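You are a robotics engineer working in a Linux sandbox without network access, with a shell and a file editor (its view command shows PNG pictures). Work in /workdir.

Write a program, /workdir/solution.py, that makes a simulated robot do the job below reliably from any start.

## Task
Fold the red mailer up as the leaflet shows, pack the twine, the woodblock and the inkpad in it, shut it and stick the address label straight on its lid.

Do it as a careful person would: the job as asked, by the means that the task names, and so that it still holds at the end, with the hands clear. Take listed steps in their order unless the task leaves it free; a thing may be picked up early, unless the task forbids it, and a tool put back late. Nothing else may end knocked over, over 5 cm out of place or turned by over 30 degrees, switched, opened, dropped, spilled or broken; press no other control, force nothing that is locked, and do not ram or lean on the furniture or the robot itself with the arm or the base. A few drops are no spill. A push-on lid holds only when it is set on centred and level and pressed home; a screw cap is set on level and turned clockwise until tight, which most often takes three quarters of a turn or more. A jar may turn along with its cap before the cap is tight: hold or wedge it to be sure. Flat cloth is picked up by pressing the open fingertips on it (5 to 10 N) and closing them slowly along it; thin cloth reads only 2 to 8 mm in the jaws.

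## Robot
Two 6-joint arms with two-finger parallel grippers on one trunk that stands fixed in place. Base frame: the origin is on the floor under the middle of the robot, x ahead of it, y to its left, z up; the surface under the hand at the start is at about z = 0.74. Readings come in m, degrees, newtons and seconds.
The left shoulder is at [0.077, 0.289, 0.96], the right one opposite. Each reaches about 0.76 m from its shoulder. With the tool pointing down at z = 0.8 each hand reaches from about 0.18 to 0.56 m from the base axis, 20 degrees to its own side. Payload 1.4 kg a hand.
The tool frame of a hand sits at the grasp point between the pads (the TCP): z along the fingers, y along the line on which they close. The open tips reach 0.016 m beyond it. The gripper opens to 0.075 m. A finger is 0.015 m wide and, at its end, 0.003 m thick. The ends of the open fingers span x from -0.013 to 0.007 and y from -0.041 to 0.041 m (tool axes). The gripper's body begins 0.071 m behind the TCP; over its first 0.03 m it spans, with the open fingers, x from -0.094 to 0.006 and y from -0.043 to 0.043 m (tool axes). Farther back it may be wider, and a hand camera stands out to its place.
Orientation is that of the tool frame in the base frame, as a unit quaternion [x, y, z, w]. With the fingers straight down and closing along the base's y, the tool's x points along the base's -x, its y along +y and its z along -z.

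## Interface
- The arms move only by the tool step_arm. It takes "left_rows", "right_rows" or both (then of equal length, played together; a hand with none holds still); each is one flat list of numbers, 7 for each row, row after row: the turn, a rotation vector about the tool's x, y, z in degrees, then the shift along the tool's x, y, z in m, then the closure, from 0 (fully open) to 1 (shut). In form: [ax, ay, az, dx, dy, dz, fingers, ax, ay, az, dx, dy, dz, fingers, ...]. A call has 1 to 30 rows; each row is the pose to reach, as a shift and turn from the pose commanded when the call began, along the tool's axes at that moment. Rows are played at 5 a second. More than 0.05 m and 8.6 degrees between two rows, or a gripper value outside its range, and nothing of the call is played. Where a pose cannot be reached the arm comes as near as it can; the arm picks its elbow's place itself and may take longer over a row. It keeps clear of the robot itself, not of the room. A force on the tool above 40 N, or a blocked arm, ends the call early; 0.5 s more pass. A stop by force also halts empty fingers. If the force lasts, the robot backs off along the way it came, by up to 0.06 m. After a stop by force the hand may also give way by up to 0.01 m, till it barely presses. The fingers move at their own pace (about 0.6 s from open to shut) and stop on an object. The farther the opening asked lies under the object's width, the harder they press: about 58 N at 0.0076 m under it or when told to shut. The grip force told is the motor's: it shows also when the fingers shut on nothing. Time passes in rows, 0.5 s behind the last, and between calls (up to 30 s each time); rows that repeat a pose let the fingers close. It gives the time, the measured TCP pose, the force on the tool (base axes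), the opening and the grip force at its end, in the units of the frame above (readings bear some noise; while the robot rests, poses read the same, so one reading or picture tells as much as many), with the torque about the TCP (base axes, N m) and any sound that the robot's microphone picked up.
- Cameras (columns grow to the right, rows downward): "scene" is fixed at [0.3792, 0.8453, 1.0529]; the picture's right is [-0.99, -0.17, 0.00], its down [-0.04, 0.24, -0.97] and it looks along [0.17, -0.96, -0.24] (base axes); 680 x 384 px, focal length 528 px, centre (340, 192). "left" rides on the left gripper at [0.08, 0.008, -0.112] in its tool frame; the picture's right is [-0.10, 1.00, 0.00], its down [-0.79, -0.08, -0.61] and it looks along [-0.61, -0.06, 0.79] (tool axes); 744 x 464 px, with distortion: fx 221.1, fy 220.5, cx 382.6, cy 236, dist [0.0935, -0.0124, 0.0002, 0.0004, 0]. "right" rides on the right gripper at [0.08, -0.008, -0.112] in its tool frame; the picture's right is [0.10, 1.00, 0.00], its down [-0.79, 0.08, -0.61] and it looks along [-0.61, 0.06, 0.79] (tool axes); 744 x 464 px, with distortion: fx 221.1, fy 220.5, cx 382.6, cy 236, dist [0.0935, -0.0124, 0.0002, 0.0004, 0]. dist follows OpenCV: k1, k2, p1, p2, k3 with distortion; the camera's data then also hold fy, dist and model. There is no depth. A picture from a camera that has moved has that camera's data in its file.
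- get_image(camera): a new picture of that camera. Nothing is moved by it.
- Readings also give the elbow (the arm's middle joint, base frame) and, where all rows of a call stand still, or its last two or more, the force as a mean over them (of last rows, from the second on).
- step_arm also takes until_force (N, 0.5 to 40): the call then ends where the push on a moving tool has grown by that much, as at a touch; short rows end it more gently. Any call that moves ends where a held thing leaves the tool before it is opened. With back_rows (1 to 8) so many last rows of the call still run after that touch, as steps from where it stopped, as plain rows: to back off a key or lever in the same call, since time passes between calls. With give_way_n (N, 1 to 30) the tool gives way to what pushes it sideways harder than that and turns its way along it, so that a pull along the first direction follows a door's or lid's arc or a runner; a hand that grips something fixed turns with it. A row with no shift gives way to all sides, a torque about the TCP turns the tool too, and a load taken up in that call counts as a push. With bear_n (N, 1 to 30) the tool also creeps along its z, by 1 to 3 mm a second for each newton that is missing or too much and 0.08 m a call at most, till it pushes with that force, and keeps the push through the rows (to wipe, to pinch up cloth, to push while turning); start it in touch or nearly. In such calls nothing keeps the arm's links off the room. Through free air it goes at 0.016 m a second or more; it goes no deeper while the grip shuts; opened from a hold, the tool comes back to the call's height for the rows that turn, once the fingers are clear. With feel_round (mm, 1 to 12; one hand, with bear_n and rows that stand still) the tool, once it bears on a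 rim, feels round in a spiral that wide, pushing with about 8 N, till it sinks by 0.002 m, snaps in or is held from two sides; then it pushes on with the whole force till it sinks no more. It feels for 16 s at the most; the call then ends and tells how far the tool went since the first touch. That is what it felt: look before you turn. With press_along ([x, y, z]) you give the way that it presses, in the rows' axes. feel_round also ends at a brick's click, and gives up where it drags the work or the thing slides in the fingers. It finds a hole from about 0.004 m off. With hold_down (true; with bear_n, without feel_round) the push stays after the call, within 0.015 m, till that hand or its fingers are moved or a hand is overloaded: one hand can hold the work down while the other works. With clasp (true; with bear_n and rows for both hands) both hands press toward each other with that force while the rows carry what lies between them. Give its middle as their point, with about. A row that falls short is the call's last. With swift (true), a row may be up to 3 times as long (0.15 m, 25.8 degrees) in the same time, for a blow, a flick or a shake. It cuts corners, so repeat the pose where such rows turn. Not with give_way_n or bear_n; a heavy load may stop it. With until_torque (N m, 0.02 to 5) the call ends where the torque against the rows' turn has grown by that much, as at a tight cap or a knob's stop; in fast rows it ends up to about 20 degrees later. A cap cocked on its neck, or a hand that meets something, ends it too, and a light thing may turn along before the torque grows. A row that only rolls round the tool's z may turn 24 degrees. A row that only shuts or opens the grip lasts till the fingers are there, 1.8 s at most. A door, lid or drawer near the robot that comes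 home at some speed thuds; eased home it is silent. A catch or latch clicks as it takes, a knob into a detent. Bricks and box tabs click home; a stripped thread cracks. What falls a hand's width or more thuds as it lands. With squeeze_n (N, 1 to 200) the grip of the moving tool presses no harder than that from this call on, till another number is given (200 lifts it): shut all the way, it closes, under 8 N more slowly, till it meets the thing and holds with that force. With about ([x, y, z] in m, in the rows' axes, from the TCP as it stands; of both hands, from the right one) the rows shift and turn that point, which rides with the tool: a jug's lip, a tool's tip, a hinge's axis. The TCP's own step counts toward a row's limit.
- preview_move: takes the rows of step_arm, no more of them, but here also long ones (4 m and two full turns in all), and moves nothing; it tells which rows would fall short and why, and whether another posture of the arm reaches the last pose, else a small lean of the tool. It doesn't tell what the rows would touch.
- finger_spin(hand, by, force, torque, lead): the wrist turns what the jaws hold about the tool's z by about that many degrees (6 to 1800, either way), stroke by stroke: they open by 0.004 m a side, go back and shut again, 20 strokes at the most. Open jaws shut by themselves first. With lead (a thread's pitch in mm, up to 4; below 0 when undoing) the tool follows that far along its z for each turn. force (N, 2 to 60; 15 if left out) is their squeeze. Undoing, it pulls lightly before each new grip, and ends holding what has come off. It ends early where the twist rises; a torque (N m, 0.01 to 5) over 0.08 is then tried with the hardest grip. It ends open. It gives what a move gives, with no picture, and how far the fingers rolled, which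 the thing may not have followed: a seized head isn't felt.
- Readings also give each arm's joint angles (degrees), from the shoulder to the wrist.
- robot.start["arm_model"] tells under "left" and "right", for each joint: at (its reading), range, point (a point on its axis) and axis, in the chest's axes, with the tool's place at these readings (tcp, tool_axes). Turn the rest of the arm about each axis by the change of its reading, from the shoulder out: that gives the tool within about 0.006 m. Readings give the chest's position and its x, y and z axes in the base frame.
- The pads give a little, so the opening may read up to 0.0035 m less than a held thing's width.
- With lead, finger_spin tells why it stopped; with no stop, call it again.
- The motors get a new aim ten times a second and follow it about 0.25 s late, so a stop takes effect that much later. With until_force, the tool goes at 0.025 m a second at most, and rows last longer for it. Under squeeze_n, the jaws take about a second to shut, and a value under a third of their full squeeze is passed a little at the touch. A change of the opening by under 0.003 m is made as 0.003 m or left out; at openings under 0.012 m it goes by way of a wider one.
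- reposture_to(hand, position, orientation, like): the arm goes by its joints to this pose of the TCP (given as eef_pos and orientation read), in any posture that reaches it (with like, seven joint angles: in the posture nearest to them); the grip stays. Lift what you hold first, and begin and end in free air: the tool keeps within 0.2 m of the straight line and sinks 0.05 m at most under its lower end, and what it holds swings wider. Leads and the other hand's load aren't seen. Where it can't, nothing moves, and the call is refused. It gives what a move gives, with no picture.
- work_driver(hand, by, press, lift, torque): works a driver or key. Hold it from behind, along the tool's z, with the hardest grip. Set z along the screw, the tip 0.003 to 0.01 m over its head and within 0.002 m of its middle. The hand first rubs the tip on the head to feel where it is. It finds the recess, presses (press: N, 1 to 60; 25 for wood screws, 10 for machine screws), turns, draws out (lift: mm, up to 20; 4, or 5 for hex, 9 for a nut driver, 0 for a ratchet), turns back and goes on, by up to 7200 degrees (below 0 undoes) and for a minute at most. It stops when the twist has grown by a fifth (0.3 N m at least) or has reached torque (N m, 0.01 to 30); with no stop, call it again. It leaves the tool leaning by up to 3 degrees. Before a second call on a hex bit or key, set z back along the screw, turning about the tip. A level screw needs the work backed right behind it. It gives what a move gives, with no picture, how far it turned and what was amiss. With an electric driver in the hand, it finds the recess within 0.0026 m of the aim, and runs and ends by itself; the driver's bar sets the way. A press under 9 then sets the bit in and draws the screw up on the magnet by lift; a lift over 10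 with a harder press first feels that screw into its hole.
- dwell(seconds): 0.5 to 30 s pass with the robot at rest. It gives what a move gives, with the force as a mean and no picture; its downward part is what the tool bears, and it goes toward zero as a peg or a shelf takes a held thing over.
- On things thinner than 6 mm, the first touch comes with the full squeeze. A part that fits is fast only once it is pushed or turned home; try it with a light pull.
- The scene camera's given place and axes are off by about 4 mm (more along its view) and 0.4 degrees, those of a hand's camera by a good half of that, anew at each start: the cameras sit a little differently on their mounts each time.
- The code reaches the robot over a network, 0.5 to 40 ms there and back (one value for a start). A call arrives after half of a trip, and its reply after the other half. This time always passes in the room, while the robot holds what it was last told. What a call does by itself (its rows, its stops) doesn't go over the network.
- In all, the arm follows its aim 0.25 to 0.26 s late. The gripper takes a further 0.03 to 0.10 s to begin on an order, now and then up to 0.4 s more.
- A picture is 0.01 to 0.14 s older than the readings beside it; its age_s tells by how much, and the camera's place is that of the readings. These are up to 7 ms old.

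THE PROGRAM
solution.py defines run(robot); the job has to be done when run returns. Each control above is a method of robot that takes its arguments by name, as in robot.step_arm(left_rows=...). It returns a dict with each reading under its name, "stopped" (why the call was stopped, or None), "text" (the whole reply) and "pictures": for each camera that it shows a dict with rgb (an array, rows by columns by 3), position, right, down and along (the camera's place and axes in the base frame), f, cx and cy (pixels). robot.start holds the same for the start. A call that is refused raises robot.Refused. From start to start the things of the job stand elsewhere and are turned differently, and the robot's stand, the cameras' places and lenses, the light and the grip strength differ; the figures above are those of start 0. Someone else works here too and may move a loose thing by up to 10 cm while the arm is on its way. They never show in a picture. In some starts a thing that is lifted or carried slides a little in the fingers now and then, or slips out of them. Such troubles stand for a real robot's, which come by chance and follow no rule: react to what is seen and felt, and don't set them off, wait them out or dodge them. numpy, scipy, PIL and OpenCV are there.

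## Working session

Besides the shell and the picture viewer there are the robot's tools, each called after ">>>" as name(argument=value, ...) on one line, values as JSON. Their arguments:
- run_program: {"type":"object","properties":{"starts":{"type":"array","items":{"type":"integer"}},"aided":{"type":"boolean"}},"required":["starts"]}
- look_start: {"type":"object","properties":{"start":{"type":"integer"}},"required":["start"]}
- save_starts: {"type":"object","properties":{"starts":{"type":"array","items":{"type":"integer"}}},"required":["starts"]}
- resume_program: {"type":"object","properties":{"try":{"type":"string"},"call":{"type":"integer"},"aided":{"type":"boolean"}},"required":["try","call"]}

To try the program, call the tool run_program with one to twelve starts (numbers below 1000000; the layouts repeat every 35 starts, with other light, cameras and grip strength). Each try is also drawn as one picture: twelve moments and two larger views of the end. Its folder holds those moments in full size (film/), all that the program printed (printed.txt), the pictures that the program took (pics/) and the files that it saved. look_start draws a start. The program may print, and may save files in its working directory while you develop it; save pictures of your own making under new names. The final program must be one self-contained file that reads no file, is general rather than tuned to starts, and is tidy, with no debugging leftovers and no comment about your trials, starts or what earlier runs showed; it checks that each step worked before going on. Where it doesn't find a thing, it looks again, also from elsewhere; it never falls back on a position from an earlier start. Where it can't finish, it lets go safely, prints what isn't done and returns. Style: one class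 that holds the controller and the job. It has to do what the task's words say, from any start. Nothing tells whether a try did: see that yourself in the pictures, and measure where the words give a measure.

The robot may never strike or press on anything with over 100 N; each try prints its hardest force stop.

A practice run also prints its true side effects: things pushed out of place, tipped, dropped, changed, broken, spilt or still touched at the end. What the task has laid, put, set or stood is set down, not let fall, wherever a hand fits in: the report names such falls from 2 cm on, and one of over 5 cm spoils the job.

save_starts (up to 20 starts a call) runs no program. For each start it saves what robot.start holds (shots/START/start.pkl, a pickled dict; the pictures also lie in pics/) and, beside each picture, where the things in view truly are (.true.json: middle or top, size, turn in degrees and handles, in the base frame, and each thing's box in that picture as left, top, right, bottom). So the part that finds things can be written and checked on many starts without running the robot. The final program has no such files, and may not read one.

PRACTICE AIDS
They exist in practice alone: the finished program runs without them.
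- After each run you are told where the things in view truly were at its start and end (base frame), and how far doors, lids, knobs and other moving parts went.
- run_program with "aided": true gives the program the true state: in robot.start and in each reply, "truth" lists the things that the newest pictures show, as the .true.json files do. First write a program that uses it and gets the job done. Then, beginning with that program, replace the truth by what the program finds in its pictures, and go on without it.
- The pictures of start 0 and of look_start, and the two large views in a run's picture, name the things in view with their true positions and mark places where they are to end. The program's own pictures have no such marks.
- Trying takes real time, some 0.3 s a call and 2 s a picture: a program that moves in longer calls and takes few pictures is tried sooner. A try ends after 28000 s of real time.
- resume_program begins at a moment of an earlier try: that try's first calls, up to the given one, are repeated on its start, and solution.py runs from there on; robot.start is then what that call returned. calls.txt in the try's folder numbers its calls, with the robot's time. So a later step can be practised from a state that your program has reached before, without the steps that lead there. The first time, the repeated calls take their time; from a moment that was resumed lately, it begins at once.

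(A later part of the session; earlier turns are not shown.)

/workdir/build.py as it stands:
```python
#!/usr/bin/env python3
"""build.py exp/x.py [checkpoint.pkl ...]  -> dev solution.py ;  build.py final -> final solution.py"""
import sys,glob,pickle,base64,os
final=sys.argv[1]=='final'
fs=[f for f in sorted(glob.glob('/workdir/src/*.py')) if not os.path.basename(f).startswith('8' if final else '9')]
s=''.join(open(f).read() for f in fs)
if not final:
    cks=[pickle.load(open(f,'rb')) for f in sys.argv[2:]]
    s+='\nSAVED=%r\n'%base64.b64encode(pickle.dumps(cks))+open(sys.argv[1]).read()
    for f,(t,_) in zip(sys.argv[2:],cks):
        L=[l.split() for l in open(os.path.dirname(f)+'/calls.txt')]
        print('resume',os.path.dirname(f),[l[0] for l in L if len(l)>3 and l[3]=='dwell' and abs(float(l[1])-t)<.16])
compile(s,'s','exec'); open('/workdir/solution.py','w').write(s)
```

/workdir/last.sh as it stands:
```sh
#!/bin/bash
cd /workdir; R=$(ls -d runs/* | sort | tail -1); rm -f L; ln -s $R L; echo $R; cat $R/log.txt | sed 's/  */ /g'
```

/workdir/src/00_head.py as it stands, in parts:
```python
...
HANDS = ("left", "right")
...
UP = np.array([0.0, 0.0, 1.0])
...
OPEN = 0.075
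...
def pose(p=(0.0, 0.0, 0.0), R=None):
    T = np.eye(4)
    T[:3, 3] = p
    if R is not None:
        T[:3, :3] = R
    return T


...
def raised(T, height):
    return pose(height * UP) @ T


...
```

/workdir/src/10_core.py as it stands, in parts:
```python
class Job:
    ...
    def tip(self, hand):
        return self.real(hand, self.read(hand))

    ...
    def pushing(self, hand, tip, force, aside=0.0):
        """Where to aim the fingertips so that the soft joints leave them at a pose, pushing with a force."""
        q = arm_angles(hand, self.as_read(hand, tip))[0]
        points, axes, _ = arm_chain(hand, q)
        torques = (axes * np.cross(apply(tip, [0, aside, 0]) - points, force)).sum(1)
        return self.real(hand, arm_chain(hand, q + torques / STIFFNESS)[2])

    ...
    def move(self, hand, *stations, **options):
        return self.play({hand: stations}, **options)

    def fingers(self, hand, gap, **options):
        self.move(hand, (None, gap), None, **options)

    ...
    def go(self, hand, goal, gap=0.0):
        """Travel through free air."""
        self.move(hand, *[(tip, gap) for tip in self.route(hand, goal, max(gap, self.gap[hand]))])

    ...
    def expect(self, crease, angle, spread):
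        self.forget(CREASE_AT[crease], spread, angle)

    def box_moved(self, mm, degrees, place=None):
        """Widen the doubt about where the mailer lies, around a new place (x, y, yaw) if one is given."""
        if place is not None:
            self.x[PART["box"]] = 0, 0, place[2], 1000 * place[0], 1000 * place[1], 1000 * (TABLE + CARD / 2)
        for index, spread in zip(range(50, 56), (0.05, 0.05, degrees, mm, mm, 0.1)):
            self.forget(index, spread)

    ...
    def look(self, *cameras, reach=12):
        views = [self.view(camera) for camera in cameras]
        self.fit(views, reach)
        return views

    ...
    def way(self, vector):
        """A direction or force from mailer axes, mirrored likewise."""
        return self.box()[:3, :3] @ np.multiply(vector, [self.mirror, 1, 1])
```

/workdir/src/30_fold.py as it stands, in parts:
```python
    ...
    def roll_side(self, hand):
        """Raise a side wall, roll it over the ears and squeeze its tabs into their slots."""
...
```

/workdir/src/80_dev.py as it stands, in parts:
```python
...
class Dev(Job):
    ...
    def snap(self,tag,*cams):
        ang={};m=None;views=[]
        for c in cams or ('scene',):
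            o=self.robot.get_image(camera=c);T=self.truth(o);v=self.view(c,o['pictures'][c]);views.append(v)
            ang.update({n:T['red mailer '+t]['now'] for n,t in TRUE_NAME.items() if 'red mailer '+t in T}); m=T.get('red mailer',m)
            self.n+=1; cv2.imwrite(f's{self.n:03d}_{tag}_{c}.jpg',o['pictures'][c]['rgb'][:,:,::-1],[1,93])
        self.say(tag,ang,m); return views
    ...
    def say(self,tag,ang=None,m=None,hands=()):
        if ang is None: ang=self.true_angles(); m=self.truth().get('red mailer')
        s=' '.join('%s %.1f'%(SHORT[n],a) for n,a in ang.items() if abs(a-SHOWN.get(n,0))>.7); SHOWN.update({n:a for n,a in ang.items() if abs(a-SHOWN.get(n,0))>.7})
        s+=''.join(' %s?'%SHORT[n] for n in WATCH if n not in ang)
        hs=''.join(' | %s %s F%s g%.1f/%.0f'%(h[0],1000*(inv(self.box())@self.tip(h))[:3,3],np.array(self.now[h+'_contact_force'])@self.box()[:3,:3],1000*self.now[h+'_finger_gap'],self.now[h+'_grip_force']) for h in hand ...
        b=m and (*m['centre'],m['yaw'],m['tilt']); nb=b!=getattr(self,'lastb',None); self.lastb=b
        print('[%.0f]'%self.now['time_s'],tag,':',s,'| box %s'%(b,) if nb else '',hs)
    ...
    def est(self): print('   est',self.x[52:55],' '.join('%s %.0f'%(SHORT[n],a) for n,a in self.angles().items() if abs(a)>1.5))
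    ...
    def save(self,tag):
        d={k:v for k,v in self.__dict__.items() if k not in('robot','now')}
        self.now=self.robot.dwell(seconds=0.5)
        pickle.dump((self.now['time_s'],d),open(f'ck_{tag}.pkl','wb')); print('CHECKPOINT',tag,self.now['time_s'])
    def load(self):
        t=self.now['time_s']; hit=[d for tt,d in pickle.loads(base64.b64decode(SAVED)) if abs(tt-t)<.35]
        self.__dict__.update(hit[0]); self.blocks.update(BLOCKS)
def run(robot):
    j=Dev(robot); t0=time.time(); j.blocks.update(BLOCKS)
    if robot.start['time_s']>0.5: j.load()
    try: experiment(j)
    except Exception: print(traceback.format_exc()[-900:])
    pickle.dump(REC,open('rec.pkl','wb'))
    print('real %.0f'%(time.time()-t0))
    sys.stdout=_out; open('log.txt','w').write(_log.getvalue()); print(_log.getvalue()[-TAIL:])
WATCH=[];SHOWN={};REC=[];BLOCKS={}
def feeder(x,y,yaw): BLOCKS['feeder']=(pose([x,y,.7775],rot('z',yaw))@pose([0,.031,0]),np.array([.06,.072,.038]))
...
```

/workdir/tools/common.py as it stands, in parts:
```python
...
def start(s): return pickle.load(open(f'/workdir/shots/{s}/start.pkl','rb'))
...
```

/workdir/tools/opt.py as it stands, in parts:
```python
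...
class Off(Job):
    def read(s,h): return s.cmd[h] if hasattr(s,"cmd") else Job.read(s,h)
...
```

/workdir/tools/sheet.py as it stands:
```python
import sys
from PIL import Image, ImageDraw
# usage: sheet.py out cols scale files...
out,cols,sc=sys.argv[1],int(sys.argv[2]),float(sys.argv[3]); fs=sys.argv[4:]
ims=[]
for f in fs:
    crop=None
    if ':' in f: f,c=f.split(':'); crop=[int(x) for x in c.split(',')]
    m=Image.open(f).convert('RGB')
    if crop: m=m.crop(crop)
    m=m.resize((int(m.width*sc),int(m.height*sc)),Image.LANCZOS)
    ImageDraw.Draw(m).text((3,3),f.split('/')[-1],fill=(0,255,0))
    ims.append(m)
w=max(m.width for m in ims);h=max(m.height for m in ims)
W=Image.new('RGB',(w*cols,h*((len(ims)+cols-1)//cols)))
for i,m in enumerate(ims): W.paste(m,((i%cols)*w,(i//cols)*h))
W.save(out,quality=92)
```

View /workdir/view/a.jpg

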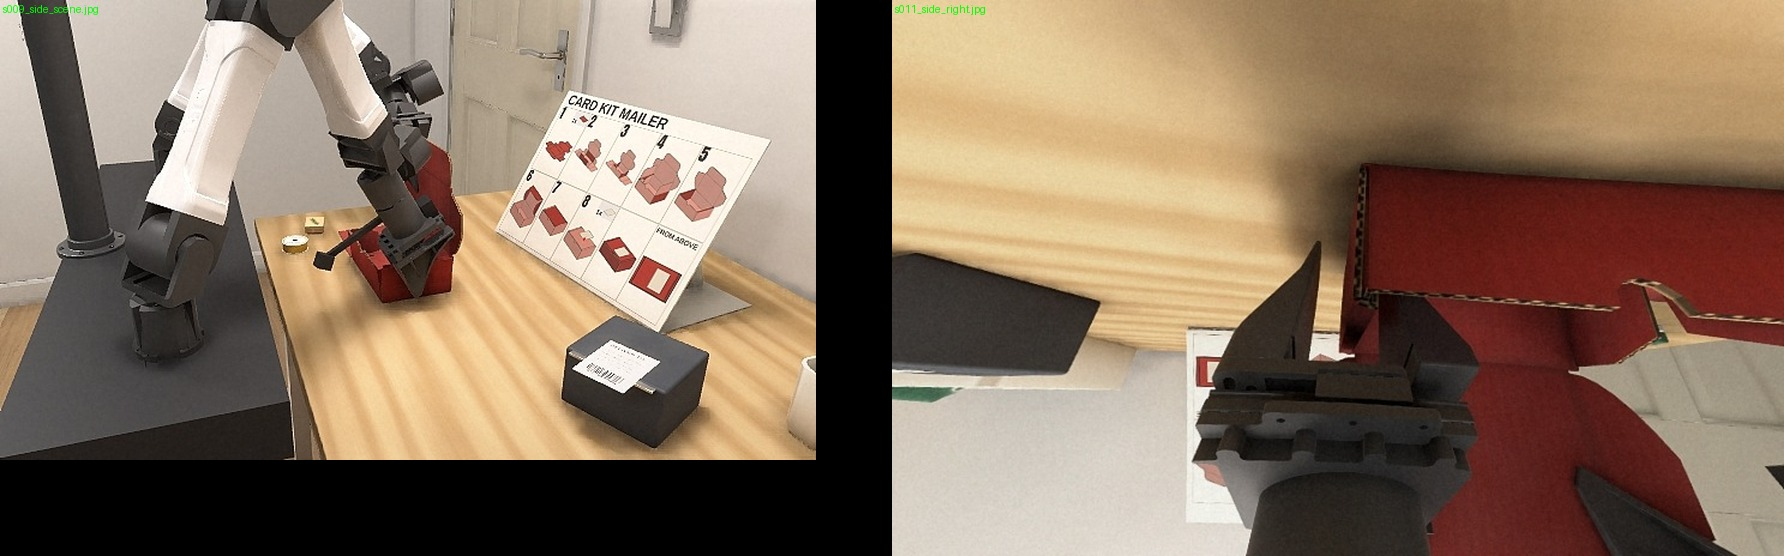

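```bash
cd /workdir && cat > solution.py <<'EOF'
def run(robot):
    print({k:v for k,v in robot.start.items() if not k.startswith(('left_','right_','chest','truth','text'))})
    print([l for l in robot.start['text'].split('\n') if not l.startswith(('left_','right_','chest'))])
EOF
```

```text
(no output)
```

>>> resume_program(try="037_start18", call=194)

```text
start 18: the program ran to its end; ended at 279 s after 0 calls; force stops 0; side effects: kit box lid is still touched; kit box left dust is still touched; kit box right side is still touched; kit box right inner is still touched; picture: runs/038_start18/film.png
truly, at the start (base frame, m): red mailer middle [0.412, -0.105, 0.741], turned -5.0 degrees; twine middle [0.256, 0.166, 0.749], turned -22.0 degrees; red mailer inside top [0.412, -0.101, 0.743], turned -5.0 degrees; woodblock middle [0.309, 0.249, 0.749], turned 77.0 degrees; inkpad middle [0.532, 0.226, 0.749], turned -88.0 degrees; address label middle [0.517, -0.427, 0.815], turned -65.0 degrees; red mailer left lid wing middle [0.328, 0.073, 0.741], turned to 0.0 degrees (shut 90.0, open 0.0); red mailer left front ear middle [0.296, -0.18, 0.741], turned to -0.0 degrees (shut 90.0, open 0.0); red mailer front wall middle [0.405, -0.19, 0.741], turned to 0.0 degrees (shut 90.0, open 0.0); red mailer lid middle [0.425, 0.064, 0.741], turned to -0.0 degrees (shut 90.0, open 0.0); red mailer left back ear middle [0.309, -0.012, 0.741], turned to 0.0 degrees (shut 90.0, open 0.0); red mailer left outer wall middle [0.295, -0.095, 0.741], turned to -0.0 degrees (shut 90.0, open 0.0); red mailer tuck flap middle [0.432, 0.144, 0.741], turned to -0.0 degrees (shut 90.0, open 0.0); red mailer left wall top middle [0.262, -0.093, 0.741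], turned to 0.0 degrees (shut 90.0, open 0.0); red mailer left inner wall middle [0.231, -0.09, 0.741], turned to 0.0 degrees (shut 90.0, open 0.0); red mailer back wall middle [0.419, -0.019, 0.741], turned to -0.0 degrees (shut 90.0, open 0.0)
truly, at the end (base frame, m): red mailer middle [0.405, 0.008, 0.742], turned -89.0 degrees; twine middle [0.256, 0.166, 0.749], turned -22.0 degrees; woodblock middle [0.309, 0.249, 0.749], turned 77.0 degrees; inkpad middle [0.532, 0.226, 0.749], turned -88.0 degrees; address label middle [0.517, -0.427, 0.815], turned -65.0 degrees; red mailer right inner wall middle [0.407, -0.074, 0.773], turned to 102.7 degrees (shut 90.0, open 0.0); red mailer right outer wall middle [0.407, -0.081, 0.771], turned to 89.6 degrees (shut 90.0, open 0.0); red mailer right wall top middle [0.407, -0.077, 0.8], turned to 76.4 degrees (shut 90.0, open 0.0); red mailer left lid wing middle [0.461, 0.108, 0.855], turned to 3.6 degrees (shut 90.0, open 0.0); red mailer right front ear middle [0.372, -0.078, 0.772], turned to 89.5 degrees (shut 90.0, open 0.0); red mailer right back ear middle [0.441, -0.076, 0.771], turned to 89.5 degrees (shut 90.0, open 0.0); red mailer lid middle [0.465, 0.009, 0.854], turned to 6.3 degrees (shut 90.0, open 0.0); red mailer tuck flap middle [0.464, 0.009, 0.934], turned to -2.2 degrees (shut 90.0, open 0.0); red mailer front wall middle [0.345, 0.006, 0.77], turned to 83.1 degrees (shut 90.0, open 0.0); red mailer left back ear middle [0.437, 0.095, 0.771], turned to 87.7 degrees (shut 90.0, open 0.0); red mailer right lid wing middle [0.465, -0.089, 0.855], turned to 5.4 degrees (shut 90.0, open 0.0)
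truly, parts that move: red mailer left lid wing turns from 90 (shut) to 0 (open) degrees: 0 at the start, 0 to 3.6 on the way, 3.6 at the end; red mailer left front ear turns from 90 (shut) to 0 (open) degrees: -0 at the start, -0 to 93.6 on the way, 93.5 at the end; red mailer front wall turns from 90 (shut) to 0 (open) degrees: 0 at the start, 0 to 83.5 on the way, 83.1 at the end; red mailer lid turns from 90 (shut) to 0 (open) degrees: -0 at the start, -0 to 6.6 on the way, 6.3 at the end; red mailer left back ear turns from 90 (shut) to 0 (open) degrees: 0 at the start, 0 to 87.8 on the way, 87.7 at the end; red mailer left outer wall turns from 90 (shut) to 0 (open) degrees: -0 at the start, -0 to 7.4 on the way, 7.4 at the end; red mailer tuck flap turns from 90 (shut) to 0 (open) degrees: -0 at the start, -2.2 to -0 on the way, -2.2 at the end; red mailer left wall top turns from 90 (shut) to 0 (open) degrees: 0 at the start, 0 to 0 on the way, 0 at the end
{'stopped': 'stopped in row 2 (right hand): the held thing left the tool; the commanded pose is now the measured one', 'time_s': 279.3, "right joints allow a turn about the tool's z of": [80.0, -160.0], 'stopped in row 2 (right hand)': 'the held thing left the tool; the commanded pose is now the measured one', 'pictures': {}, 'arm_model': {'left': {'at': [32.87, 19.11, 0.0, 87.69, 73.04, 89.78, 32.76], 'range': [[-148.0, 173.0], [-88.0, 118.0], [0.0, 0.0], [2.0, 175.0], [-88.0, 88.0], [2.0, 178.0], [-118.0, 118.0]], 'point': [[0.06, 0.3, -0.0409], [0.0768, 0.2891, 0.0], [0.0768, 0.2891, 0.0], [0.1494, 0.2422, 0.2494], [0.3609, 0.1055, 0.2361], [0.3943, 0.084, 0.1622], [0.3611, 0.1052, 0.1268]], 'axis': [[0.0, 0.0, -1.0], [0.5428, 0.8399, 0.0], [0.0, 0.0, 0.0], [0.5428, 0.8399, 0.0], [0.5428, 0.8399, 0.0], [0.8399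, -0.5428, 0.0028], [-0.0002, 0.0048, 1.0]], 'slides': [False, False, False, False, False, False, False], 'tcp': [0.3172, 0.1047, -0.0042], 'tool_axes': [[-1.0, 0.002, -0.0002], [0.002, 1.0, -0.0048], [0.0002, -0.0048, -1.0]]}, 'right': {'at': [17.59, 15.57, 0.0, 92.31, 71.9, 89.67, 17.44], 'range': [[-148.0, 173.0], [-88.0, 118.0], [0.0, 0.0], [2.0, 175.0], [-88.0, 88.0], [2.0, 178.0], [-118.0, 118.0]], 'point': [[0.06, -0.3, -0.0409], [0.0791, -0.2939, 0.0], [0.0791, -0.2939, 0.0], [0.1466, -0.2725, 0.2543], [0.3864, -0.1965, 0.2362], [0.4244, -0.1845, 0.1623], [0.3868, -0.1962, 0.1269]], 'axis': [[0.0, 0.0, 1.0], [-0.3023, 0.9532, 0.0], [0.0, 0.0, 0.0], [-0.3023, 0.9532, 0.0], [-0.3023, 0.9532, 0.0], [-0.9532, -0.3023, -0.0038], [0.0019, 0.0066, -1.0]], 'slides': [False, False, False, False, False, False, False], 'tcp': [0.343, -0.1954, -0.0042], 'tool_axes': [[-1.0, -0.0027, -0.0019], [-0.0027, 1.0, 0.0066], [0.0019, 0.0066, -1.0]]}}}
['time_s: 279.3', "right joints allow a turn about the tool's z of: [80.0, -160.0]", 'stopped in row 2 (right hand): the held thing left the tool; the commanded pose is now the measured one']
```

```bash
cd /workdir && cat > exp/e19.py <<'EOF'
TAIL=1
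feeder(.517,-.427,-65)
def experiment(j):
    at=j.at; j.mirror=1; L,F='left','right'; WATCH.extend(['back','front'])
    for n in ('outer','top','inner','front ear','back ear'): j.expect('right '+n,90,1)
    H=at([85,0,22],90,30,0)
    j.move(F,H); j.fingers(F,0); j.move(F,j.pushing(F,H,-8*UP),None)
    j.move(L,(j.tip(L),.06),None,j.tip(L)@pose([0,0,-.085])); j.say('let go')
    j.mirror=-1; j.expect('back',84,2); j.expect('front',84,2); j.box_moved(2,1)
    j.go(L,at([150,-20,110],135,25,15)); j.look(L,F); j.est()
    j.roll_side(L); j.snap('side','scene',L)
    j.save('side2')
    j.move(L,raised(j.tip(L),.06)); j.fingers(L,0)
    for y in (0,):
        P=at([82,y,60],90,20,0)
        j.move(L,raised(P,.01),None)
        for f in (8,16,24):
            j.move(L,j.pushing(L,P,-f*UP),None,speed=.05); j.say('press%d'%f,hands=[L])
        j.move(L,raised(P,.02),None); j.say('up')
    j.go(L,at([0,-75,45],90,30,0))
    j.move(L,j.pushing(L,at([0,-58,40],90,30,0),j.way([0,6,0])),None,speed=.05); j.say('front',hands=[L])
    j.move(L,at([0,-75,45],90,30,0),None); j.say('free')
    j.go(L,at([-20,0,110],180,10,0)); j.snap('in',L)
EOF
python3 build.py exp/e19.py runs/037_start18/ck_side1.pkl; python3 tools/dry.py | cut -c1-200
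```

```text
resume runs/037_start18 ['203']
   CLOSE[288] r {'right front ear': -1, 'right outer': -9, 'right top': -9, 'right inner': -9} ['fingers:418']
   CLOSE[289] r {'right front ear': -12, 'right outer': -9, 'right top': -11, 'right inner': -13} ['experiment:783']
   est [-89.  406.8   6.5] front 84 back 84 lid 2 Lfe 89 Lbe 90 Rfe 90 Rbe 90 Router 90 Rtop 90 Rinner 90
   CLOSE[296] r {'right front ear': -8, 'right outer': -12, 'right top': -11, 'right inner': -5} ['roll_side:670']
   CLOSE[298] r {'right front ear': -12, 'right outer': -9, 'right top': -11, 'right inner': -13} ['roll_side:674']
   CLOSE[307] l {'left front ear': -1} ['roll_side:686']
   CLOSE[307] l {'left front ear': -3} ['fingers:418']
   CLOSE[316] l {'trunk': -3, 'arm': -17} ['go:466']
   CLOSE[318] l {'arm': -28} ['experiment:797']
   CLOSE[319] l {'trunk': -3, 'arm': -17} ['experiment:798']
   CLOSE[320] l {'arm': -46} ['go:466']
dry ok 324.59999999999974
```

```bash
cd /workdir && python3 - <<'EOF'
s=open('exp/e19.py').read()
s=s[:s.index("    j.go(L,at([0,-75,45]")]+'''    j.go(L,at([50,-78,40],0,30,0))
    j.move(L,j.pushing(L,at([50,-60,40],0,30,0),j.way([0,6,0])),None,speed=.05); j.say('front',hands=[L])
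    j.move(L,at([50,-78,40],0,30,0),None); j.say('free')
    j.go(L,at([20,0,85],0,35,0),OPEN); j.snap('in',L)
'''
open('exp/e19.py','w').write(s)
EOF
python3 build.py exp/e19.py runs/037_start18/ck_side1.pkl; python3 tools/dry.py | cut -c1-200 | tail -3
```

```text
resume runs/037_start18 ['203']
   CLOSE[318] l {'arm': -36} ['experiment:798']
   CLOSE[319] l {'lid': -10, 'tuck': -17, 'arm': -39} ['go:466']
dry ok 325.19999999999976
```

>>> resume_program(try="037_start18", call=203, aided=true)

```text
start 18: the program ran to its end; ended at 321 s after 30 calls; force stops 0; side effects: kit box right side is still touched; kit box right inner is still touched; picture: runs/039_start18/film.png
truly, at the start (base frame, m): red mailer middle [0.412, -0.105, 0.741], turned -5.0 degrees; twine middle [0.256, 0.166, 0.749], turned -22.0 degrees; red mailer inside top [0.412, -0.101, 0.743], turned -5.0 degrees; woodblock middle [0.309, 0.249, 0.749], turned 77.0 degrees; inkpad middle [0.532, 0.226, 0.749], turned -88.0 degrees; address label middle [0.517, -0.427, 0.815], turned -65.0 degrees; red mailer left lid wing middle [0.328, 0.073, 0.741], turned to 0.0 degrees (shut 90.0, open 0.0); red mailer left front ear middle [0.296, -0.18, 0.741], turned to -0.0 degrees (shut 90.0, open 0.0); red mailer front wall middle [0.405, -0.19, 0.741], turned to 0.0 degrees (shut 90.0, open 0.0); red mailer lid middle [0.425, 0.064, 0.741], turned to -0.0 degrees (shut 90.0, open 0.0); red mailer left back ear middle [0.309, -0.012, 0.741], turned to 0.0 degrees (shut 90.0, open 0.0); red mailer left outer wall middle [0.295, -0.095, 0.741], turned to -0.0 degrees (shut 90.0, open 0.0); red mailer tuck flap middle [0.432, 0.144, 0.741], turned to -0.0 degrees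 (shut 90.0, open 0.0); red mailer left wall top middle [0.262, -0.093, 0.741], turned to 0.0 degrees (shut 90.0, open 0.0); red mailer left inner wall middle [0.231, -0.09, 0.741], turned to 0.0 degrees (shut 90.0, open 0.0); red mailer back wall middle [0.419, -0.019, 0.741], turned to -0.0 degrees (shut 90.0, open 0.0)
truly, at the end (base frame, m): red mailer middle [0.405, 0.005, 0.741], turned -89.0 degrees; twine middle [0.256, 0.166, 0.749], turned -22.0 degrees; woodblock middle [0.309, 0.249, 0.749], turned 77.0 degrees; inkpad middle [0.532, 0.226, 0.749], turned -88.0 degrees; address label middle [0.517, -0.427, 0.815], turned -65.0 degrees; red mailer right inner wall middle [0.406, -0.077, 0.772], turned to 103.1 degrees (shut 90.0, open 0.0); red mailer right outer wall middle [0.407, -0.083, 0.771], turned to 90.0 degrees (shut 90.0, open 0.0); red mailer right wall top middle [0.406, -0.08, 0.8], turned to 77.2 degrees (shut 90.0, open 0.0); red mailer right front ear middle [0.372, -0.081, 0.771], turned to 89.5 degrees (shut 90.0, open 0.0); red mailer left inner wall middle [0.403, 0.104, 0.803], turned to 59.8 degrees (shut 90.0, open 0.0); red mailer right back ear middle [0.44, -0.079, 0.771], turned to 89.5 degrees (shut 90.0, open 0.0); red mailer left wall top middle [0.402, 0.131, 0.789], turned to 49.2 degrees (shut 90.0, open 0.0); red mailer left front ear middle [0.369, 0.089, 0.771], turned to 90.4 degrees (shut 90.0, open 0.0); red mailer left lid wing middle [0.465, 0.105, 0.855], turned to 3.7 degrees (shut 90.0, open 0.0); red mailer left outer wall middle [0.403, 0.113, 0.764], turned to 48.9 degrees (shut 90.0, open 0.0); red mailer left back ear middle [0.437, 0.092, 0.771], turned to 87.9 degrees (shut 90.0, open 0.0)
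truly, parts that move: red mailer left lid wing turns from 90 (shut) to 0 (open) degrees: 0 at the start, 0 to 3.7 on the way, 3.7 at the end; red mailer left front ear turns from 90 (shut) to 0 (open) degrees: -0 at the start, -0 to 93.4 on the way, 90.4 at the end; red mailer front wall turns from 90 (shut) to 0 (open) degrees: 0 at the start, 0 to 84.5 on the way, 84.5 at the end; red mailer lid turns from 90 (shut) to 0 (open) degrees: -0 at the start, -0 to 6.3 on the way, 2.8 at the end; red mailer left back ear turns from 90 (shut) to 0 (open) degrees: 0 at the start, 0 to 92.9 on the way, 87.9 at the end; red mailer left outer wall turns from 90 (shut) to 0 (open) degrees: -0 at the start, -0 to 90.6 on the way, 48.9 at the end; red mailer tuck flap turns from 90 (shut) to 0 (open) degrees: -0 at the start, -2.2 to -0 on the way, -2.2 at the end; red mailer left wall top turns from 90 (shut) to 0 (open) degrees: 0 at the start, 0 to 91.6 on the way, 49.2 at the end
```

```bash
cd /workdir && ./last.sh; python3 tools/sheet.py view/a.jpg 2 1.2 L/*side_scene.jpg L/*in_left.jpg
```

```text
runs/039_start18
[292] let go : front 83.2 back 85.5 lid 2.8 tuck -2.2 Lbe 87.7 Lwing 3.6 Rfe 89.5 Router 89.7 Rtop 77.5 Rinner 102.9 Rwing 5.4 | box (0.404, 0.007, 0.742, -89.0, 0) 
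 est [-88.8 405.1 6. ] front 84 back 87 lid 2 Lfe 92 Lbe 88 Rfe 90 Rbe 90 Router 90 Rtop 90 Rinner 90
[298] tipped : Rbe 89.5 | box (0.404, 0.006, 0.754, -88.0, 8) 
[301] under : Louter 12.7 Ltop 7.8 Linner 7.0 back? | box (0.404, 0.007, 0.743, -89.0, 1) | l [-193.4 -25.7 29.1] F[-1.8 0.8 -2. ] g0.0/44
[303] up : Lfe 93.4 Louter 84.7 Ltop 6.2 Linner 5.5 back? front? | box (0.405, 0.005, 0.742, -89.0, 0) | l [-111.1 -3.7 92. ] F[-1.2 -2.5 0.4] g45.2/0
[305] r180 : Lbe 92.9 Louter 90.6 Ltop 78.9 Linner 12.0 back? front? | l [-66.9 0.8 54.5] F[-2.8 -3.2 3.2] g55.0/0
[306] r195 : Lbe 90.1 Ltop 86.9 Linner 15.7 back? front? | l [-64.4 1.3 48.5] F[-3. -2.5 3.4] g51.1/0
[307] r210 : Ltop 89.0 Linner 28.1 back? front? | l [-64.7 2.1 40.7] F[-1.9 -1.7 2.9] g46.8/0
[308] r228 : Lfe 92.7 Ltop 90.6 Linner 43.6 back? front? | box (0.405, 0.004, 0.741, -89.0, 0) | l [-68.1 3. 31.4] F[-0.4 -0.6 4.2] g39.4/1
[309] r246 : Ltop 91.6 Linner 62.9 back? front? | l [-74.8 3.8 23.1] F[ 0.4 -1.2 4.1] g27.7/1
 !![311] stopped in row 2 (left hand): the held thing left the tool; the commanded pose is now the measured one
[311] shut : Lfe 89.5 Louter 89.8 Ltop 69.7 Linner 107.9 back? front? | box (0.406, 0.003, 0.742, -89.0, 0) | l [-82.3 4.4 21.8] F[-0.1 -1.3 -0.4] g10.5/6
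[312] squeezed : Ltop 68.2 Linner 111.8 back? front? | box (0.406, 0.004, 0.742, -89.0, 0) | l [-82.4 3.4 21.9] F[-0.1 0.4 -0.5] g8.6/42
[313] free : Lbe 89.3 Louter 88.3 Linner 91.9 back? front? 
[313] side : front 84.5 back? 
CHECKPOINT side2 313.8
[318] press8 : Lbe 87.9 Louter 48.6 Ltop 54.0 Linner 66.0 back? front? | box (0.405, 0.005, 0.742, -89.0, 0) | l [-85.3 -3. 59.9] F[ 0.5 -1.2 9. ] g0.0/39
[319] press16 : back? front? | l [-85.3 -3.8 58.7] F[ 0.6 0.7 17.8] g0.0/39
[320] press24 : Lfe 90.6 Lbe 88.9 back? front? | l [-86.5 -5.7 56.4] F[-0.2 -0.7 23.6] g0.0/38
[321] up : Lbe 87.9 Ltop 49.2 Linner 59.8 back? front? | box (0.405, 0.005, 0.741, -89.0, 0) 
^^^
 File "solution.py", line 796, in experiment
 j.go(L,at([50,-78,40],0,30,0))
 ~~~~^^^^^^^^^^^^^^^^^^^^^^^^^^
 File "solution.py", line 466, in go
 self.move(hand, *[(tip, gap) for tip in self.route(hand, goal, max(gap, self.gap[hand]))])
 ~~~~~~~~~^^^^^^^^^^^^^^^^^^^^^^^^^^^^^^^^^^^^^^^^^^^^^^^^^^^^^^^^^^^^^^^^^^^^^^^^^^^^^^^^^
 File "solution.py", line 415, in move
 return self.play({hand: stations}, **options)
 ~~~~~~~~~^^^^^^^^^^^^^^^^^^^^^^^^^^^^^
 File "solution.py", line 731, in play
 B=np.array([arm_balls(h,self.real(h,T),g) for T,g in self.rows_to(h,st,k.get('speed',.24))]); B=B[:,B[0,:,3]>.0115]
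 ~~~~~~~~~~~~^^^^^^^^^^^^^^^^^^^^^^^^^
 File "solution.py", line 392, in rows_to
 raise Trouble(f"the {hand} arm cannot reach that far")
<run_path>.Trouble: the left arm cannot reach that far

real 45Traceback (most recent call last):
  File "/workdir/tools/sheet.py", line 9, in <module>
    m=Image.open(f).convert('RGB')
      ~~~~~~~~~~^^^
    fp = builtins.open(filename, "rb")
FileNotFoundError: [Errno 2] No such file or directory: 'L/*in_left.jpg'
```

View /workdir/view/a.jpg

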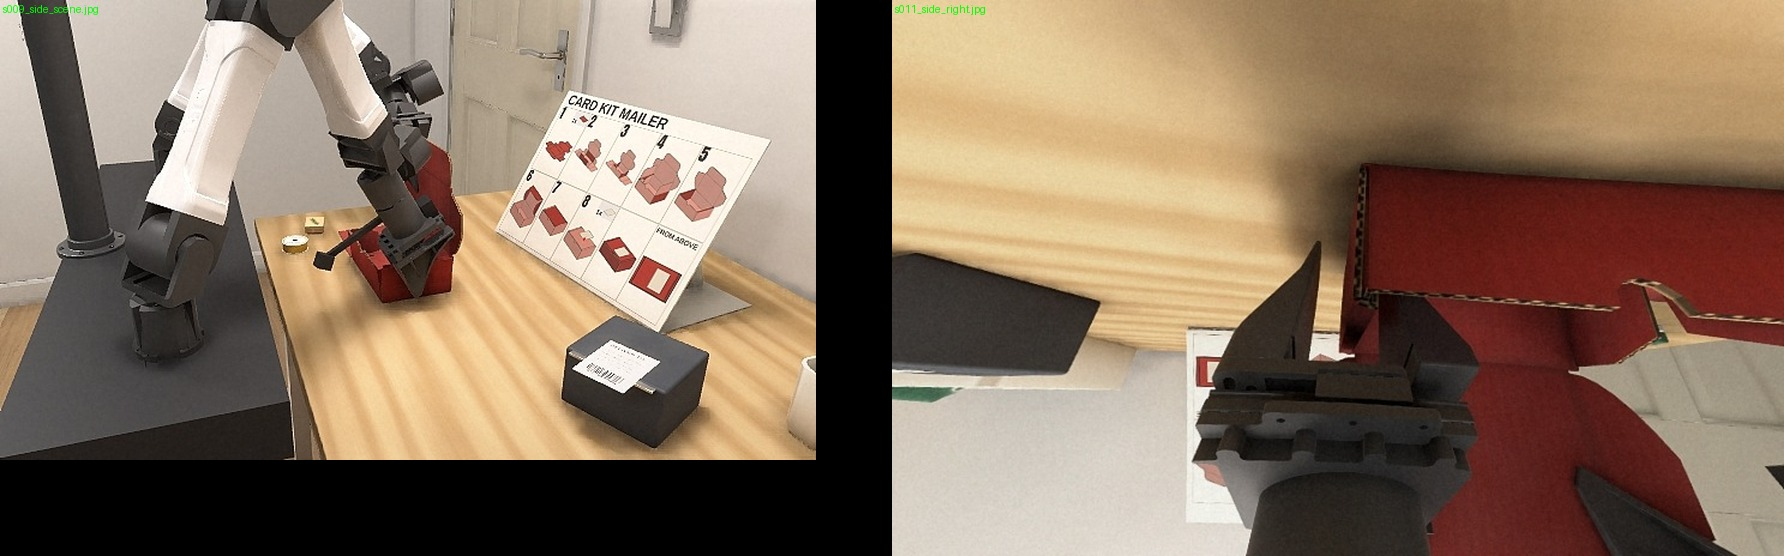

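```bash
cd /workdir && python3 - <<'EOF'
s=open('src/80_dev.py').read()
s=s.replace("""t=self.now['time_s']; hit=[d for tt,d in pickle.loads(base64.b64decode(SAVED)) if abs(tt-t)<.35]
        self.__dict__.update(hit[0]); self.blocks.update(BLOCKS)""","""t=self.now['time_s']; tt,d=min(pickle.loads(base64.b64decode(SAVED)),key=lambda e:abs(e[0]-t))
        self.__dict__.update(d); self.blocks.update(BLOCKS)
        if abs(tt-t)>.35: self.cmd={h:self.read(h) for h in HANDS}; self.gap={h:self.now[h+'_finger_gap']*(self.now[h+'_grip_force']<15) for h in HANDS}""")
s=s.replace("except Exception: print(traceback.format_exc()[-900:])","except Exception as e: print('EXC',repr(e),[f'{f.name}: {f.line[:70]}' for f in traceback.extract_tb(e.__traceback__)[1:] if f.name not in ('move','play','rows_to')][-3:])")
open('src/80_dev.py','w').write(s)
EOF
grep -n " 31[0-3]\.[0-9] s" runs/039_start18/calls.txt
cat > exp/e20.py <<'EOF'
TAIL=1
feeder(.517,-.427,-65)
def experiment(j):
    at=j.at; j.mirror=-1; L,F='left','right'; WATCH.extend(['back','front']); hand=L
    j.gap[L]=.010; j.say('start',hands=[L])
    for g,f in ((.010,6),(.007,8),(.004,14),(0,22)):
        j.move(hand,(j.pushing(hand,at([85,0,17],90,30,0),-f*UP),g),None,speed=.04); j.say('down%d'%f,hands=[hand])
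    j.move(hand, j.tip(hand), (None, 0.022), None)
    j.say('free')
    j.save('side2')
    j.move(L,raised(j.tip(L),.06)); j.fingers(L,0)
    P=at([82,0,60],90,20,0)
    j.move(L,raised(P,.01),None)
    for f in (8,20):
        j.move(L,j.pushing(L,P,-f*UP),None,speed=.05); j.say('press%d'%f,hands=[L])
    j.move(L,raised(P,.02),None); j.say('up')
    j.go(L,at([90,-10,80],170,-10,0),OPEN); j.snap('in',L)
EOF
python3 build.py exp/e20.py runs/039_start18/ck_side2.pkl; python3 tools/dry.py | cut -c1-200 | tail -3
```

```text
221:221 310.7 s step_arm
222:222 311.6 s step_arm
223:223 312.7 s step_arm
224:224 312.7 s get_image
225:225 312.8 s get_image
226:226 313.8 s dwell
resume runs/039_start18 ['226']
   CLOSE[324] l {'tuck': -4} ['experiment:793']
   CLOSE[325] l {'lid': -11, 'tuck': -11, 'left wing': -2, 'arm': -9} ['go:466']
dry ok 329.0
```

```bash
cd /workdir && sed -i 's/at(\[90,-10,80\],170,-10,0)/at([60,10,75],90,35,0)/' exp/e20.py && python3 build.py exp/e20.py runs/039_start18/ck_side2.pkl; python3 tools/dry.py | cut -c1-200 | tail -3
```

```text
resume runs/039_start18 ['226']
   CLOSE[324] l {'tuck': -4} ['experiment:793']
   CLOSE[325] l {'tuck': 0} ['go:466']
dry ok 326.40000000000003
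```

>>> resume_program(try="039_start18", call=221, aided=true)

```text
start 18: the program ran to its end; ended at 325 s after 14 calls; force stops 0; side effects: kit box right side is still touched; kit box right inner is still touched; picture: runs/040_start18/film.png
truly, at the start (base frame, m): red mailer middle [0.412, -0.105, 0.741], turned -5.0 degrees; twine middle [0.256, 0.166, 0.749], turned -22.0 degrees; red mailer inside top [0.412, -0.101, 0.743], turned -5.0 degrees; woodblock middle [0.309, 0.249, 0.749], turned 77.0 degrees; inkpad middle [0.532, 0.226, 0.749], turned -88.0 degrees; address label middle [0.517, -0.427, 0.815], turned -65.0 degrees; red mailer left lid wing middle [0.328, 0.073, 0.741], turned to 0.0 degrees (shut 90.0, open 0.0); red mailer left front ear middle [0.296, -0.18, 0.741], turned to -0.0 degrees (shut 90.0, open 0.0); red mailer front wall middle [0.405, -0.19, 0.741], turned to 0.0 degrees (shut 90.0, open 0.0); red mailer lid middle [0.425, 0.064, 0.741], turned to -0.0 degrees (shut 90.0, open 0.0); red mailer left back ear middle [0.309, -0.012, 0.741], turned to 0.0 degrees (shut 90.0, open 0.0); red mailer left outer wall middle [0.295, -0.095, 0.741], turned to -0.0 degrees (shut 90.0, open 0.0); red mailer tuck flap middle [0.432, 0.144, 0.741], turned to -0.0 degrees (shut 90.0, open 0.0); red mailer left wall top middle [0.262, -0.093, 0.741], turned to 0.0 degrees (shut 90.0, open 0.0); red mailer left inner wall middle [0.231, -0.09, 0.741], turned to 0.0 degrees (shut 90.0, open 0.0); red mailer back wall middle [0.419, -0.019, 0.741], turned to -0.0 degrees (shut 90.0, open 0.0)
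truly, at the end (base frame, m): red mailer middle [0.404, 0.007, 0.742], turned -88.0 degrees; twine middle [0.256, 0.166, 0.749], turned -22.0 degrees; red mailer inside top [0.408, 0.008, 0.743], turned -88.0 degrees; woodblock middle [0.309, 0.249, 0.749], turned 77.0 degrees; inkpad middle [0.532, 0.226, 0.749], turned -88.0 degrees; address label middle [0.517, -0.427, 0.815], turned -65.0 degrees; red mailer right inner wall middle [0.406, -0.074, 0.773], turned to 103.2 degrees (shut 90.0, open 0.0); red mailer right outer wall middle [0.406, -0.081, 0.771], turned to 89.7 degrees (shut 90.0, open 0.0); red mailer right wall top middle [0.406, -0.078, 0.8], turned to 77.1 degrees (shut 90.0, open 0.0); red mailer right front ear middle [0.372, -0.079, 0.771], turned to 89.5 degrees (shut 90.0, open 0.0); red mailer right back ear middle [0.44, -0.077, 0.771], turned to 89.5 degrees (shut 90.0, open 0.0); red mailer left inner wall middle [0.401, 0.103, 0.801], turned to 64.9 degrees (shut 90.0, open 0.0); red mailer left back ear middle [0.435, 0.094, 0.771], turned to 87.9 degrees (shut 90.0, open 0.0); red mailer left front ear middle [0.367, 0.09, 0.771], turned to 93.6 degrees (shut 90.0, open 0.0); red mailer left lid wing middle [0.463, 0.107, 0.855], turned to 3.7 degrees (shut 90.0, open 0.0); red mailer left wall top middle [0.4, 0.131, 0.79], turned to 47.8 degrees (shut 90.0, open 0.0)
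truly, parts that move: red mailer left lid wing turns from 90 (shut) to 0 (open) degrees: 0 at the start, 0 to 3.7 on the way, 3.7 at the end; red mailer left front ear turns from 90 (shut) to 0 (open) degrees: -0 at the start, -0 to 99.1 on the way, 93.6 at the end; red mailer front wall turns from 90 (shut) to 0 (open) degrees: 0 at the start, 0 to 84.9 on the way, 84.9 at the end; red mailer lid turns from 90 (shut) to 0 (open) degrees: -0 at the start, -0 to 5.9 on the way, 2.3 at the end; red mailer left back ear turns from 90 (shut) to 0 (open) degrees: 0 at the start, 0 to 95.9 on the way, 87.9 at the end; red mailer left outer wall turns from 90 (shut) to 0 (open) degrees: -0 at the start, -0 to 90.6 on the way, 51.4 at the end; red mailer tuck flap turns from 90 (shut) to 0 (open) degrees: -0 at the start, -2.2 to -0 on the way, -2.2 at the end; red mailer left wall top turns from 90 (shut) to 0 (open) degrees: 0 at the start, 0 to 91.6 on the way, 47.8 at the end
```

```bash
cd /workdir && ./last.sh
```

```text
runs/040_start18
[311] start : front 84.5 Lfe 89.5 Lbe 89.5 Louter 89.8 Ltop 69.7 Linner 107.9 Lwing 3.7 Rfe 89.8 Router 90.3 Rtop 77.6 Rinner 102.8 back? | box (0.406, 0.003, 0.742, -89.0, 0) | l [-82.3 4.5 21.7] F[-0.3 -1.5 -0. ] g10.5/6
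[312] down6 : back? | box (0.405, 0.004, 0.742, -89.0, 0) | l [-83.2 1.8 18.4] F[-1.3 -0.6 9.7] g10.5/6
[313] down8 : Ltop 66.2 Linner 113.7 back? | l [-84.6 2.3 18.3] F[-1.3 -1.8 12.1] g9.0/21
[314] down14 : back? | l [-85. 1.4 17.3] F[-1.7 -3.9 17.3] g8.6/40
[315] down22 : Ltop 66.9 back? | l [-87.6 -1.7 15. ] F[ 0.3 -0. 21.1] g8.6/40
[316] free : Ltop 68.1 Linner 102.7 back? | box (0.405, 0.005, 0.742, -89.0, 0) 
CHECKPOINT side2 317.5
[322] press8 : Lfe 92.1 Louter 51.6 Ltop 51.4 Linner 68.1 back? | box (0.404, 0.008, 0.742, -88.0, 0) | l [-83.3 -3.7 59.9] F[ 1.9 0.2 12.4] g0.0/38
[323] press20 : Lfe 99.1 Lbe 95.9 Louter 55.4 Ltop 47.7 Linner 71.8 back? | l [-81.1 -4.8 57.4] F[-0.1 -2.5 23.7] g0.0/39
[324] up : Lfe 93.6 Lbe 87.9 Louter 51.4 Linner 64.9 back? 
[325] in : Rbe 89.5 back? front? | box (0.404, 0.007, 0.742, -88.0, 0) 
real 20
```

```bash
cd /workdir && cat > exp/e20.py <<'EOF'
TAIL=1
feeder(.517,-.427,-65)
def experiment(j):
    at=j.at; j.mirror=-1; L,F='left','right'; WATCH.extend(['front']); hand=L
    j.move(F,j.pushing(F,j.tip(F),-8*UP))
    j.say('start',hands=[L])
    j.move(hand,(at([82,0,9],90,30,0),.017),None,speed=.04); j.say('low',hands=[hand])
    for n in (5,7.5,10,14):
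        j.move(hand,(at([85,0,9],90,30,0),0),None,None,None,speed=.04,squeeze_n=n); j.say('sq%d'%n,hands=[hand])
    j.move(hand, j.tip(hand), (None, 0.022), None,squeeze_n=200)
    j.say('free',hands=[hand])
    j.save('side2')
EOF
python3 build.py exp/e20.py runs/039_start18/ck_side2.pkl
```

```text
resume runs/039_start18 ['226']
```

>>> resume_program(try="039_start18", call=220, aided=true)

```text
start 18: the program ran to its end; ended at 319 s after 8 calls; force stops 0; side effects: kit box right side is still touched; kit box right inner is still touched; kit box left inner is still touched; picture: runs/041_start18/film.png
truly, at the start (base frame, m): red mailer middle [0.412, -0.105, 0.741], turned -5.0 degrees; twine middle [0.256, 0.166, 0.749], turned -22.0 degrees; red mailer inside top [0.412, -0.101, 0.743], turned -5.0 degrees; woodblock middle [0.309, 0.249, 0.749], turned 77.0 degrees; inkpad middle [0.532, 0.226, 0.749], turned -88.0 degrees; address label middle [0.517, -0.427, 0.815], turned -65.0 degrees; red mailer left lid wing middle [0.328, 0.073, 0.741], turned to 0.0 degrees (shut 90.0, open 0.0); red mailer left front ear middle [0.296, -0.18, 0.741], turned to -0.0 degrees (shut 90.0, open 0.0); red mailer front wall middle [0.405, -0.19, 0.741], turned to 0.0 degrees (shut 90.0, open 0.0); red mailer lid middle [0.425, 0.064, 0.741], turned to -0.0 degrees (shut 90.0, open 0.0); red mailer left back ear middle [0.309, -0.012, 0.741], turned to 0.0 degrees (shut 90.0, open 0.0); red mailer left outer wall middle [0.295, -0.095, 0.741], turned to -0.0 degrees (shut 90.0, open 0.0); red mailer tuck flap middle [0.432, 0.144, 0.741], turned to -0.0 degrees (shut 90.0, open 0.0); red mailer left wall top middle [0.262, -0.093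, 0.741], turned to 0.0 degrees (shut 90.0, open 0.0); red mailer left inner wall middle [0.231, -0.09, 0.741], turned to 0.0 degrees (shut 90.0, open 0.0); red mailer back wall middle [0.419, -0.019, 0.741], turned to -0.0 degrees (shut 90.0, open 0.0)
truly, at the end (base frame, m): red mailer middle [0.405, 0.003, 0.741], turned -89.0 degrees; twine middle [0.256, 0.166, 0.749], turned -22.0 degrees; woodblock middle [0.309, 0.249, 0.749], turned 77.0 degrees; address label middle [0.517, -0.427, 0.815], turned -65.0 degrees; red mailer left inner wall middle [0.404, 0.08, 0.774], turned to 95.4 degrees (shut 90.0, open 0.0); red mailer right inner wall middle [0.407, -0.079, 0.772], turned to 102.7 degrees (shut 90.0, open 0.0); red mailer left outer wall middle [0.403, 0.092, 0.771], turned to 88.9 degrees (shut 90.0, open 0.0); red mailer right outer wall middle [0.407, -0.085, 0.771], turned to 90.1 degrees (shut 90.0, open 0.0); red mailer right wall top middle [0.407, -0.081, 0.8], turned to 77.7 degrees (shut 90.0, open 0.0); red mailer right front ear middle [0.372, -0.082, 0.771], turned to 89.7 degrees (shut 90.0, open 0.0); red mailer left front ear middle [0.369, 0.088, 0.771], turned to 89.3 degrees (shut 90.0, open 0.0); red mailer left wall top middle [0.403, 0.089, 0.801], turned to 72.5 degrees (shut 90.0, open 0.0); red mailer left back ear middle [0.437, 0.089, 0.771], turned to 89.4 degrees (shut 90.0, open 0.0); red mailer front wall middle [0.346, 0.002, 0.77], turned to 84.6 degrees (shut 90.0, open 0.0); red mailer back wall middle [0.464, 0.004, 0.771], turned to 85.2 degrees (shut 90.0, open 0.0); red mailer right lid wing middle [0.468, -0.094, 0.855], turned to 5.4 degrees (shut 90.0, open 0.0)
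truly, parts that move: red mailer left lid wing turns from 90 (shut) to 0 (open) degrees: 0 at the start, 0 to 3.7 on the way, 3.7 at the end; red mailer left front ear turns from 90 (shut) to 0 (open) degrees: -0 at the start, -0 to 93.4 on the way, 89.3 at the end; red mailer front wall turns from 90 (shut) to 0 (open) degrees: 0 at the start, 0 to 84.6 on the way, 84.6 at the end; red mailer lid turns from 90 (shut) to 0 (open) degrees: -0 at the start, -0 to 5.9 on the way, 2.8 at the end; red mailer left back ear turns from 90 (shut) to 0 (open) degrees: 0 at the start, 0 to 93.3 on the way, 89.4 at the end; red mailer left outer wall turns from 90 (shut) to 0 (open) degrees: -0 at the start, -0 to 90.6 on the way, 88.9 at the end; red mailer tuck flap turns from 90 (shut) to 0 (open) degrees: -0 at the start, -2.2 to -0 on the way, -2.2 at the end; red mailer left wall top turns from 90 (shut) to 0 (open) degrees: 0 at the start, 0 to 91.6 on the way, 72.5 at the end
```

```bash
cd /workdir && ./last.sh
```

```text
runs/041_start18
[310] start : front 84.5 back 85.4 Lfe 92.3 Lbe 89.6 Louter 90.0 Ltop 91.6 Linner 62.9 Rfe 89.6 Router 90.1 Rtop 77.6 Rinner 102.8 | box (0.405, 0.004, 0.741, -89.0, 0) | l [-75. 3.9 22.8] F[-0.1 -1.7 3.6] g27.7/1
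[311] low : Lfe 93.0 Lbe 93.3 Ltop 80.6 Linner 84.7 | box (0.405, 0.003, 0.741, -89.0, 0) | l [-79.8 3.2 18.1] F[-2.4 -8.3 28.2] g18.7/18
[313] sq5 : Lfe 89.3 Lbe 89.4 Louter 88.9 Linner 86.8 | l [-79.6 5.6 13.2] F[ 0.5 -1.4 9.4] g19.1/4
[314] sq7 : | l [-79.6 5.6 13.2] F[-0.4 -0.6 9.2] g19.1/4
[315] sq10 : Linner 87.8 | l [-79.8 5.7 13.2] F[-0.9 -2.8 7.9] g18.7/9
[317] sq14 : Ltop 79.0 Linner 89.7 | l [-80.1 5.7 13.1] F[-0.6 -2. 10.8] g18.3/10
[318] free : Ltop 72.4 Linner 95.5 | l [-79.1 4.9 12.1] F[-1.1 -1.5 2.4] g22.2/1
CHECKPOINT side2 318.9
real 13
```

```bash
cd /workdir && R=runs/033_start18; python3 tools/sheet.py view/a.jpg 2 4 $R/s009_held_right.jpg:220,0,420,200 $R/s006_ears_right.jpg:190,80,400,200
```

```text
(no output)
```

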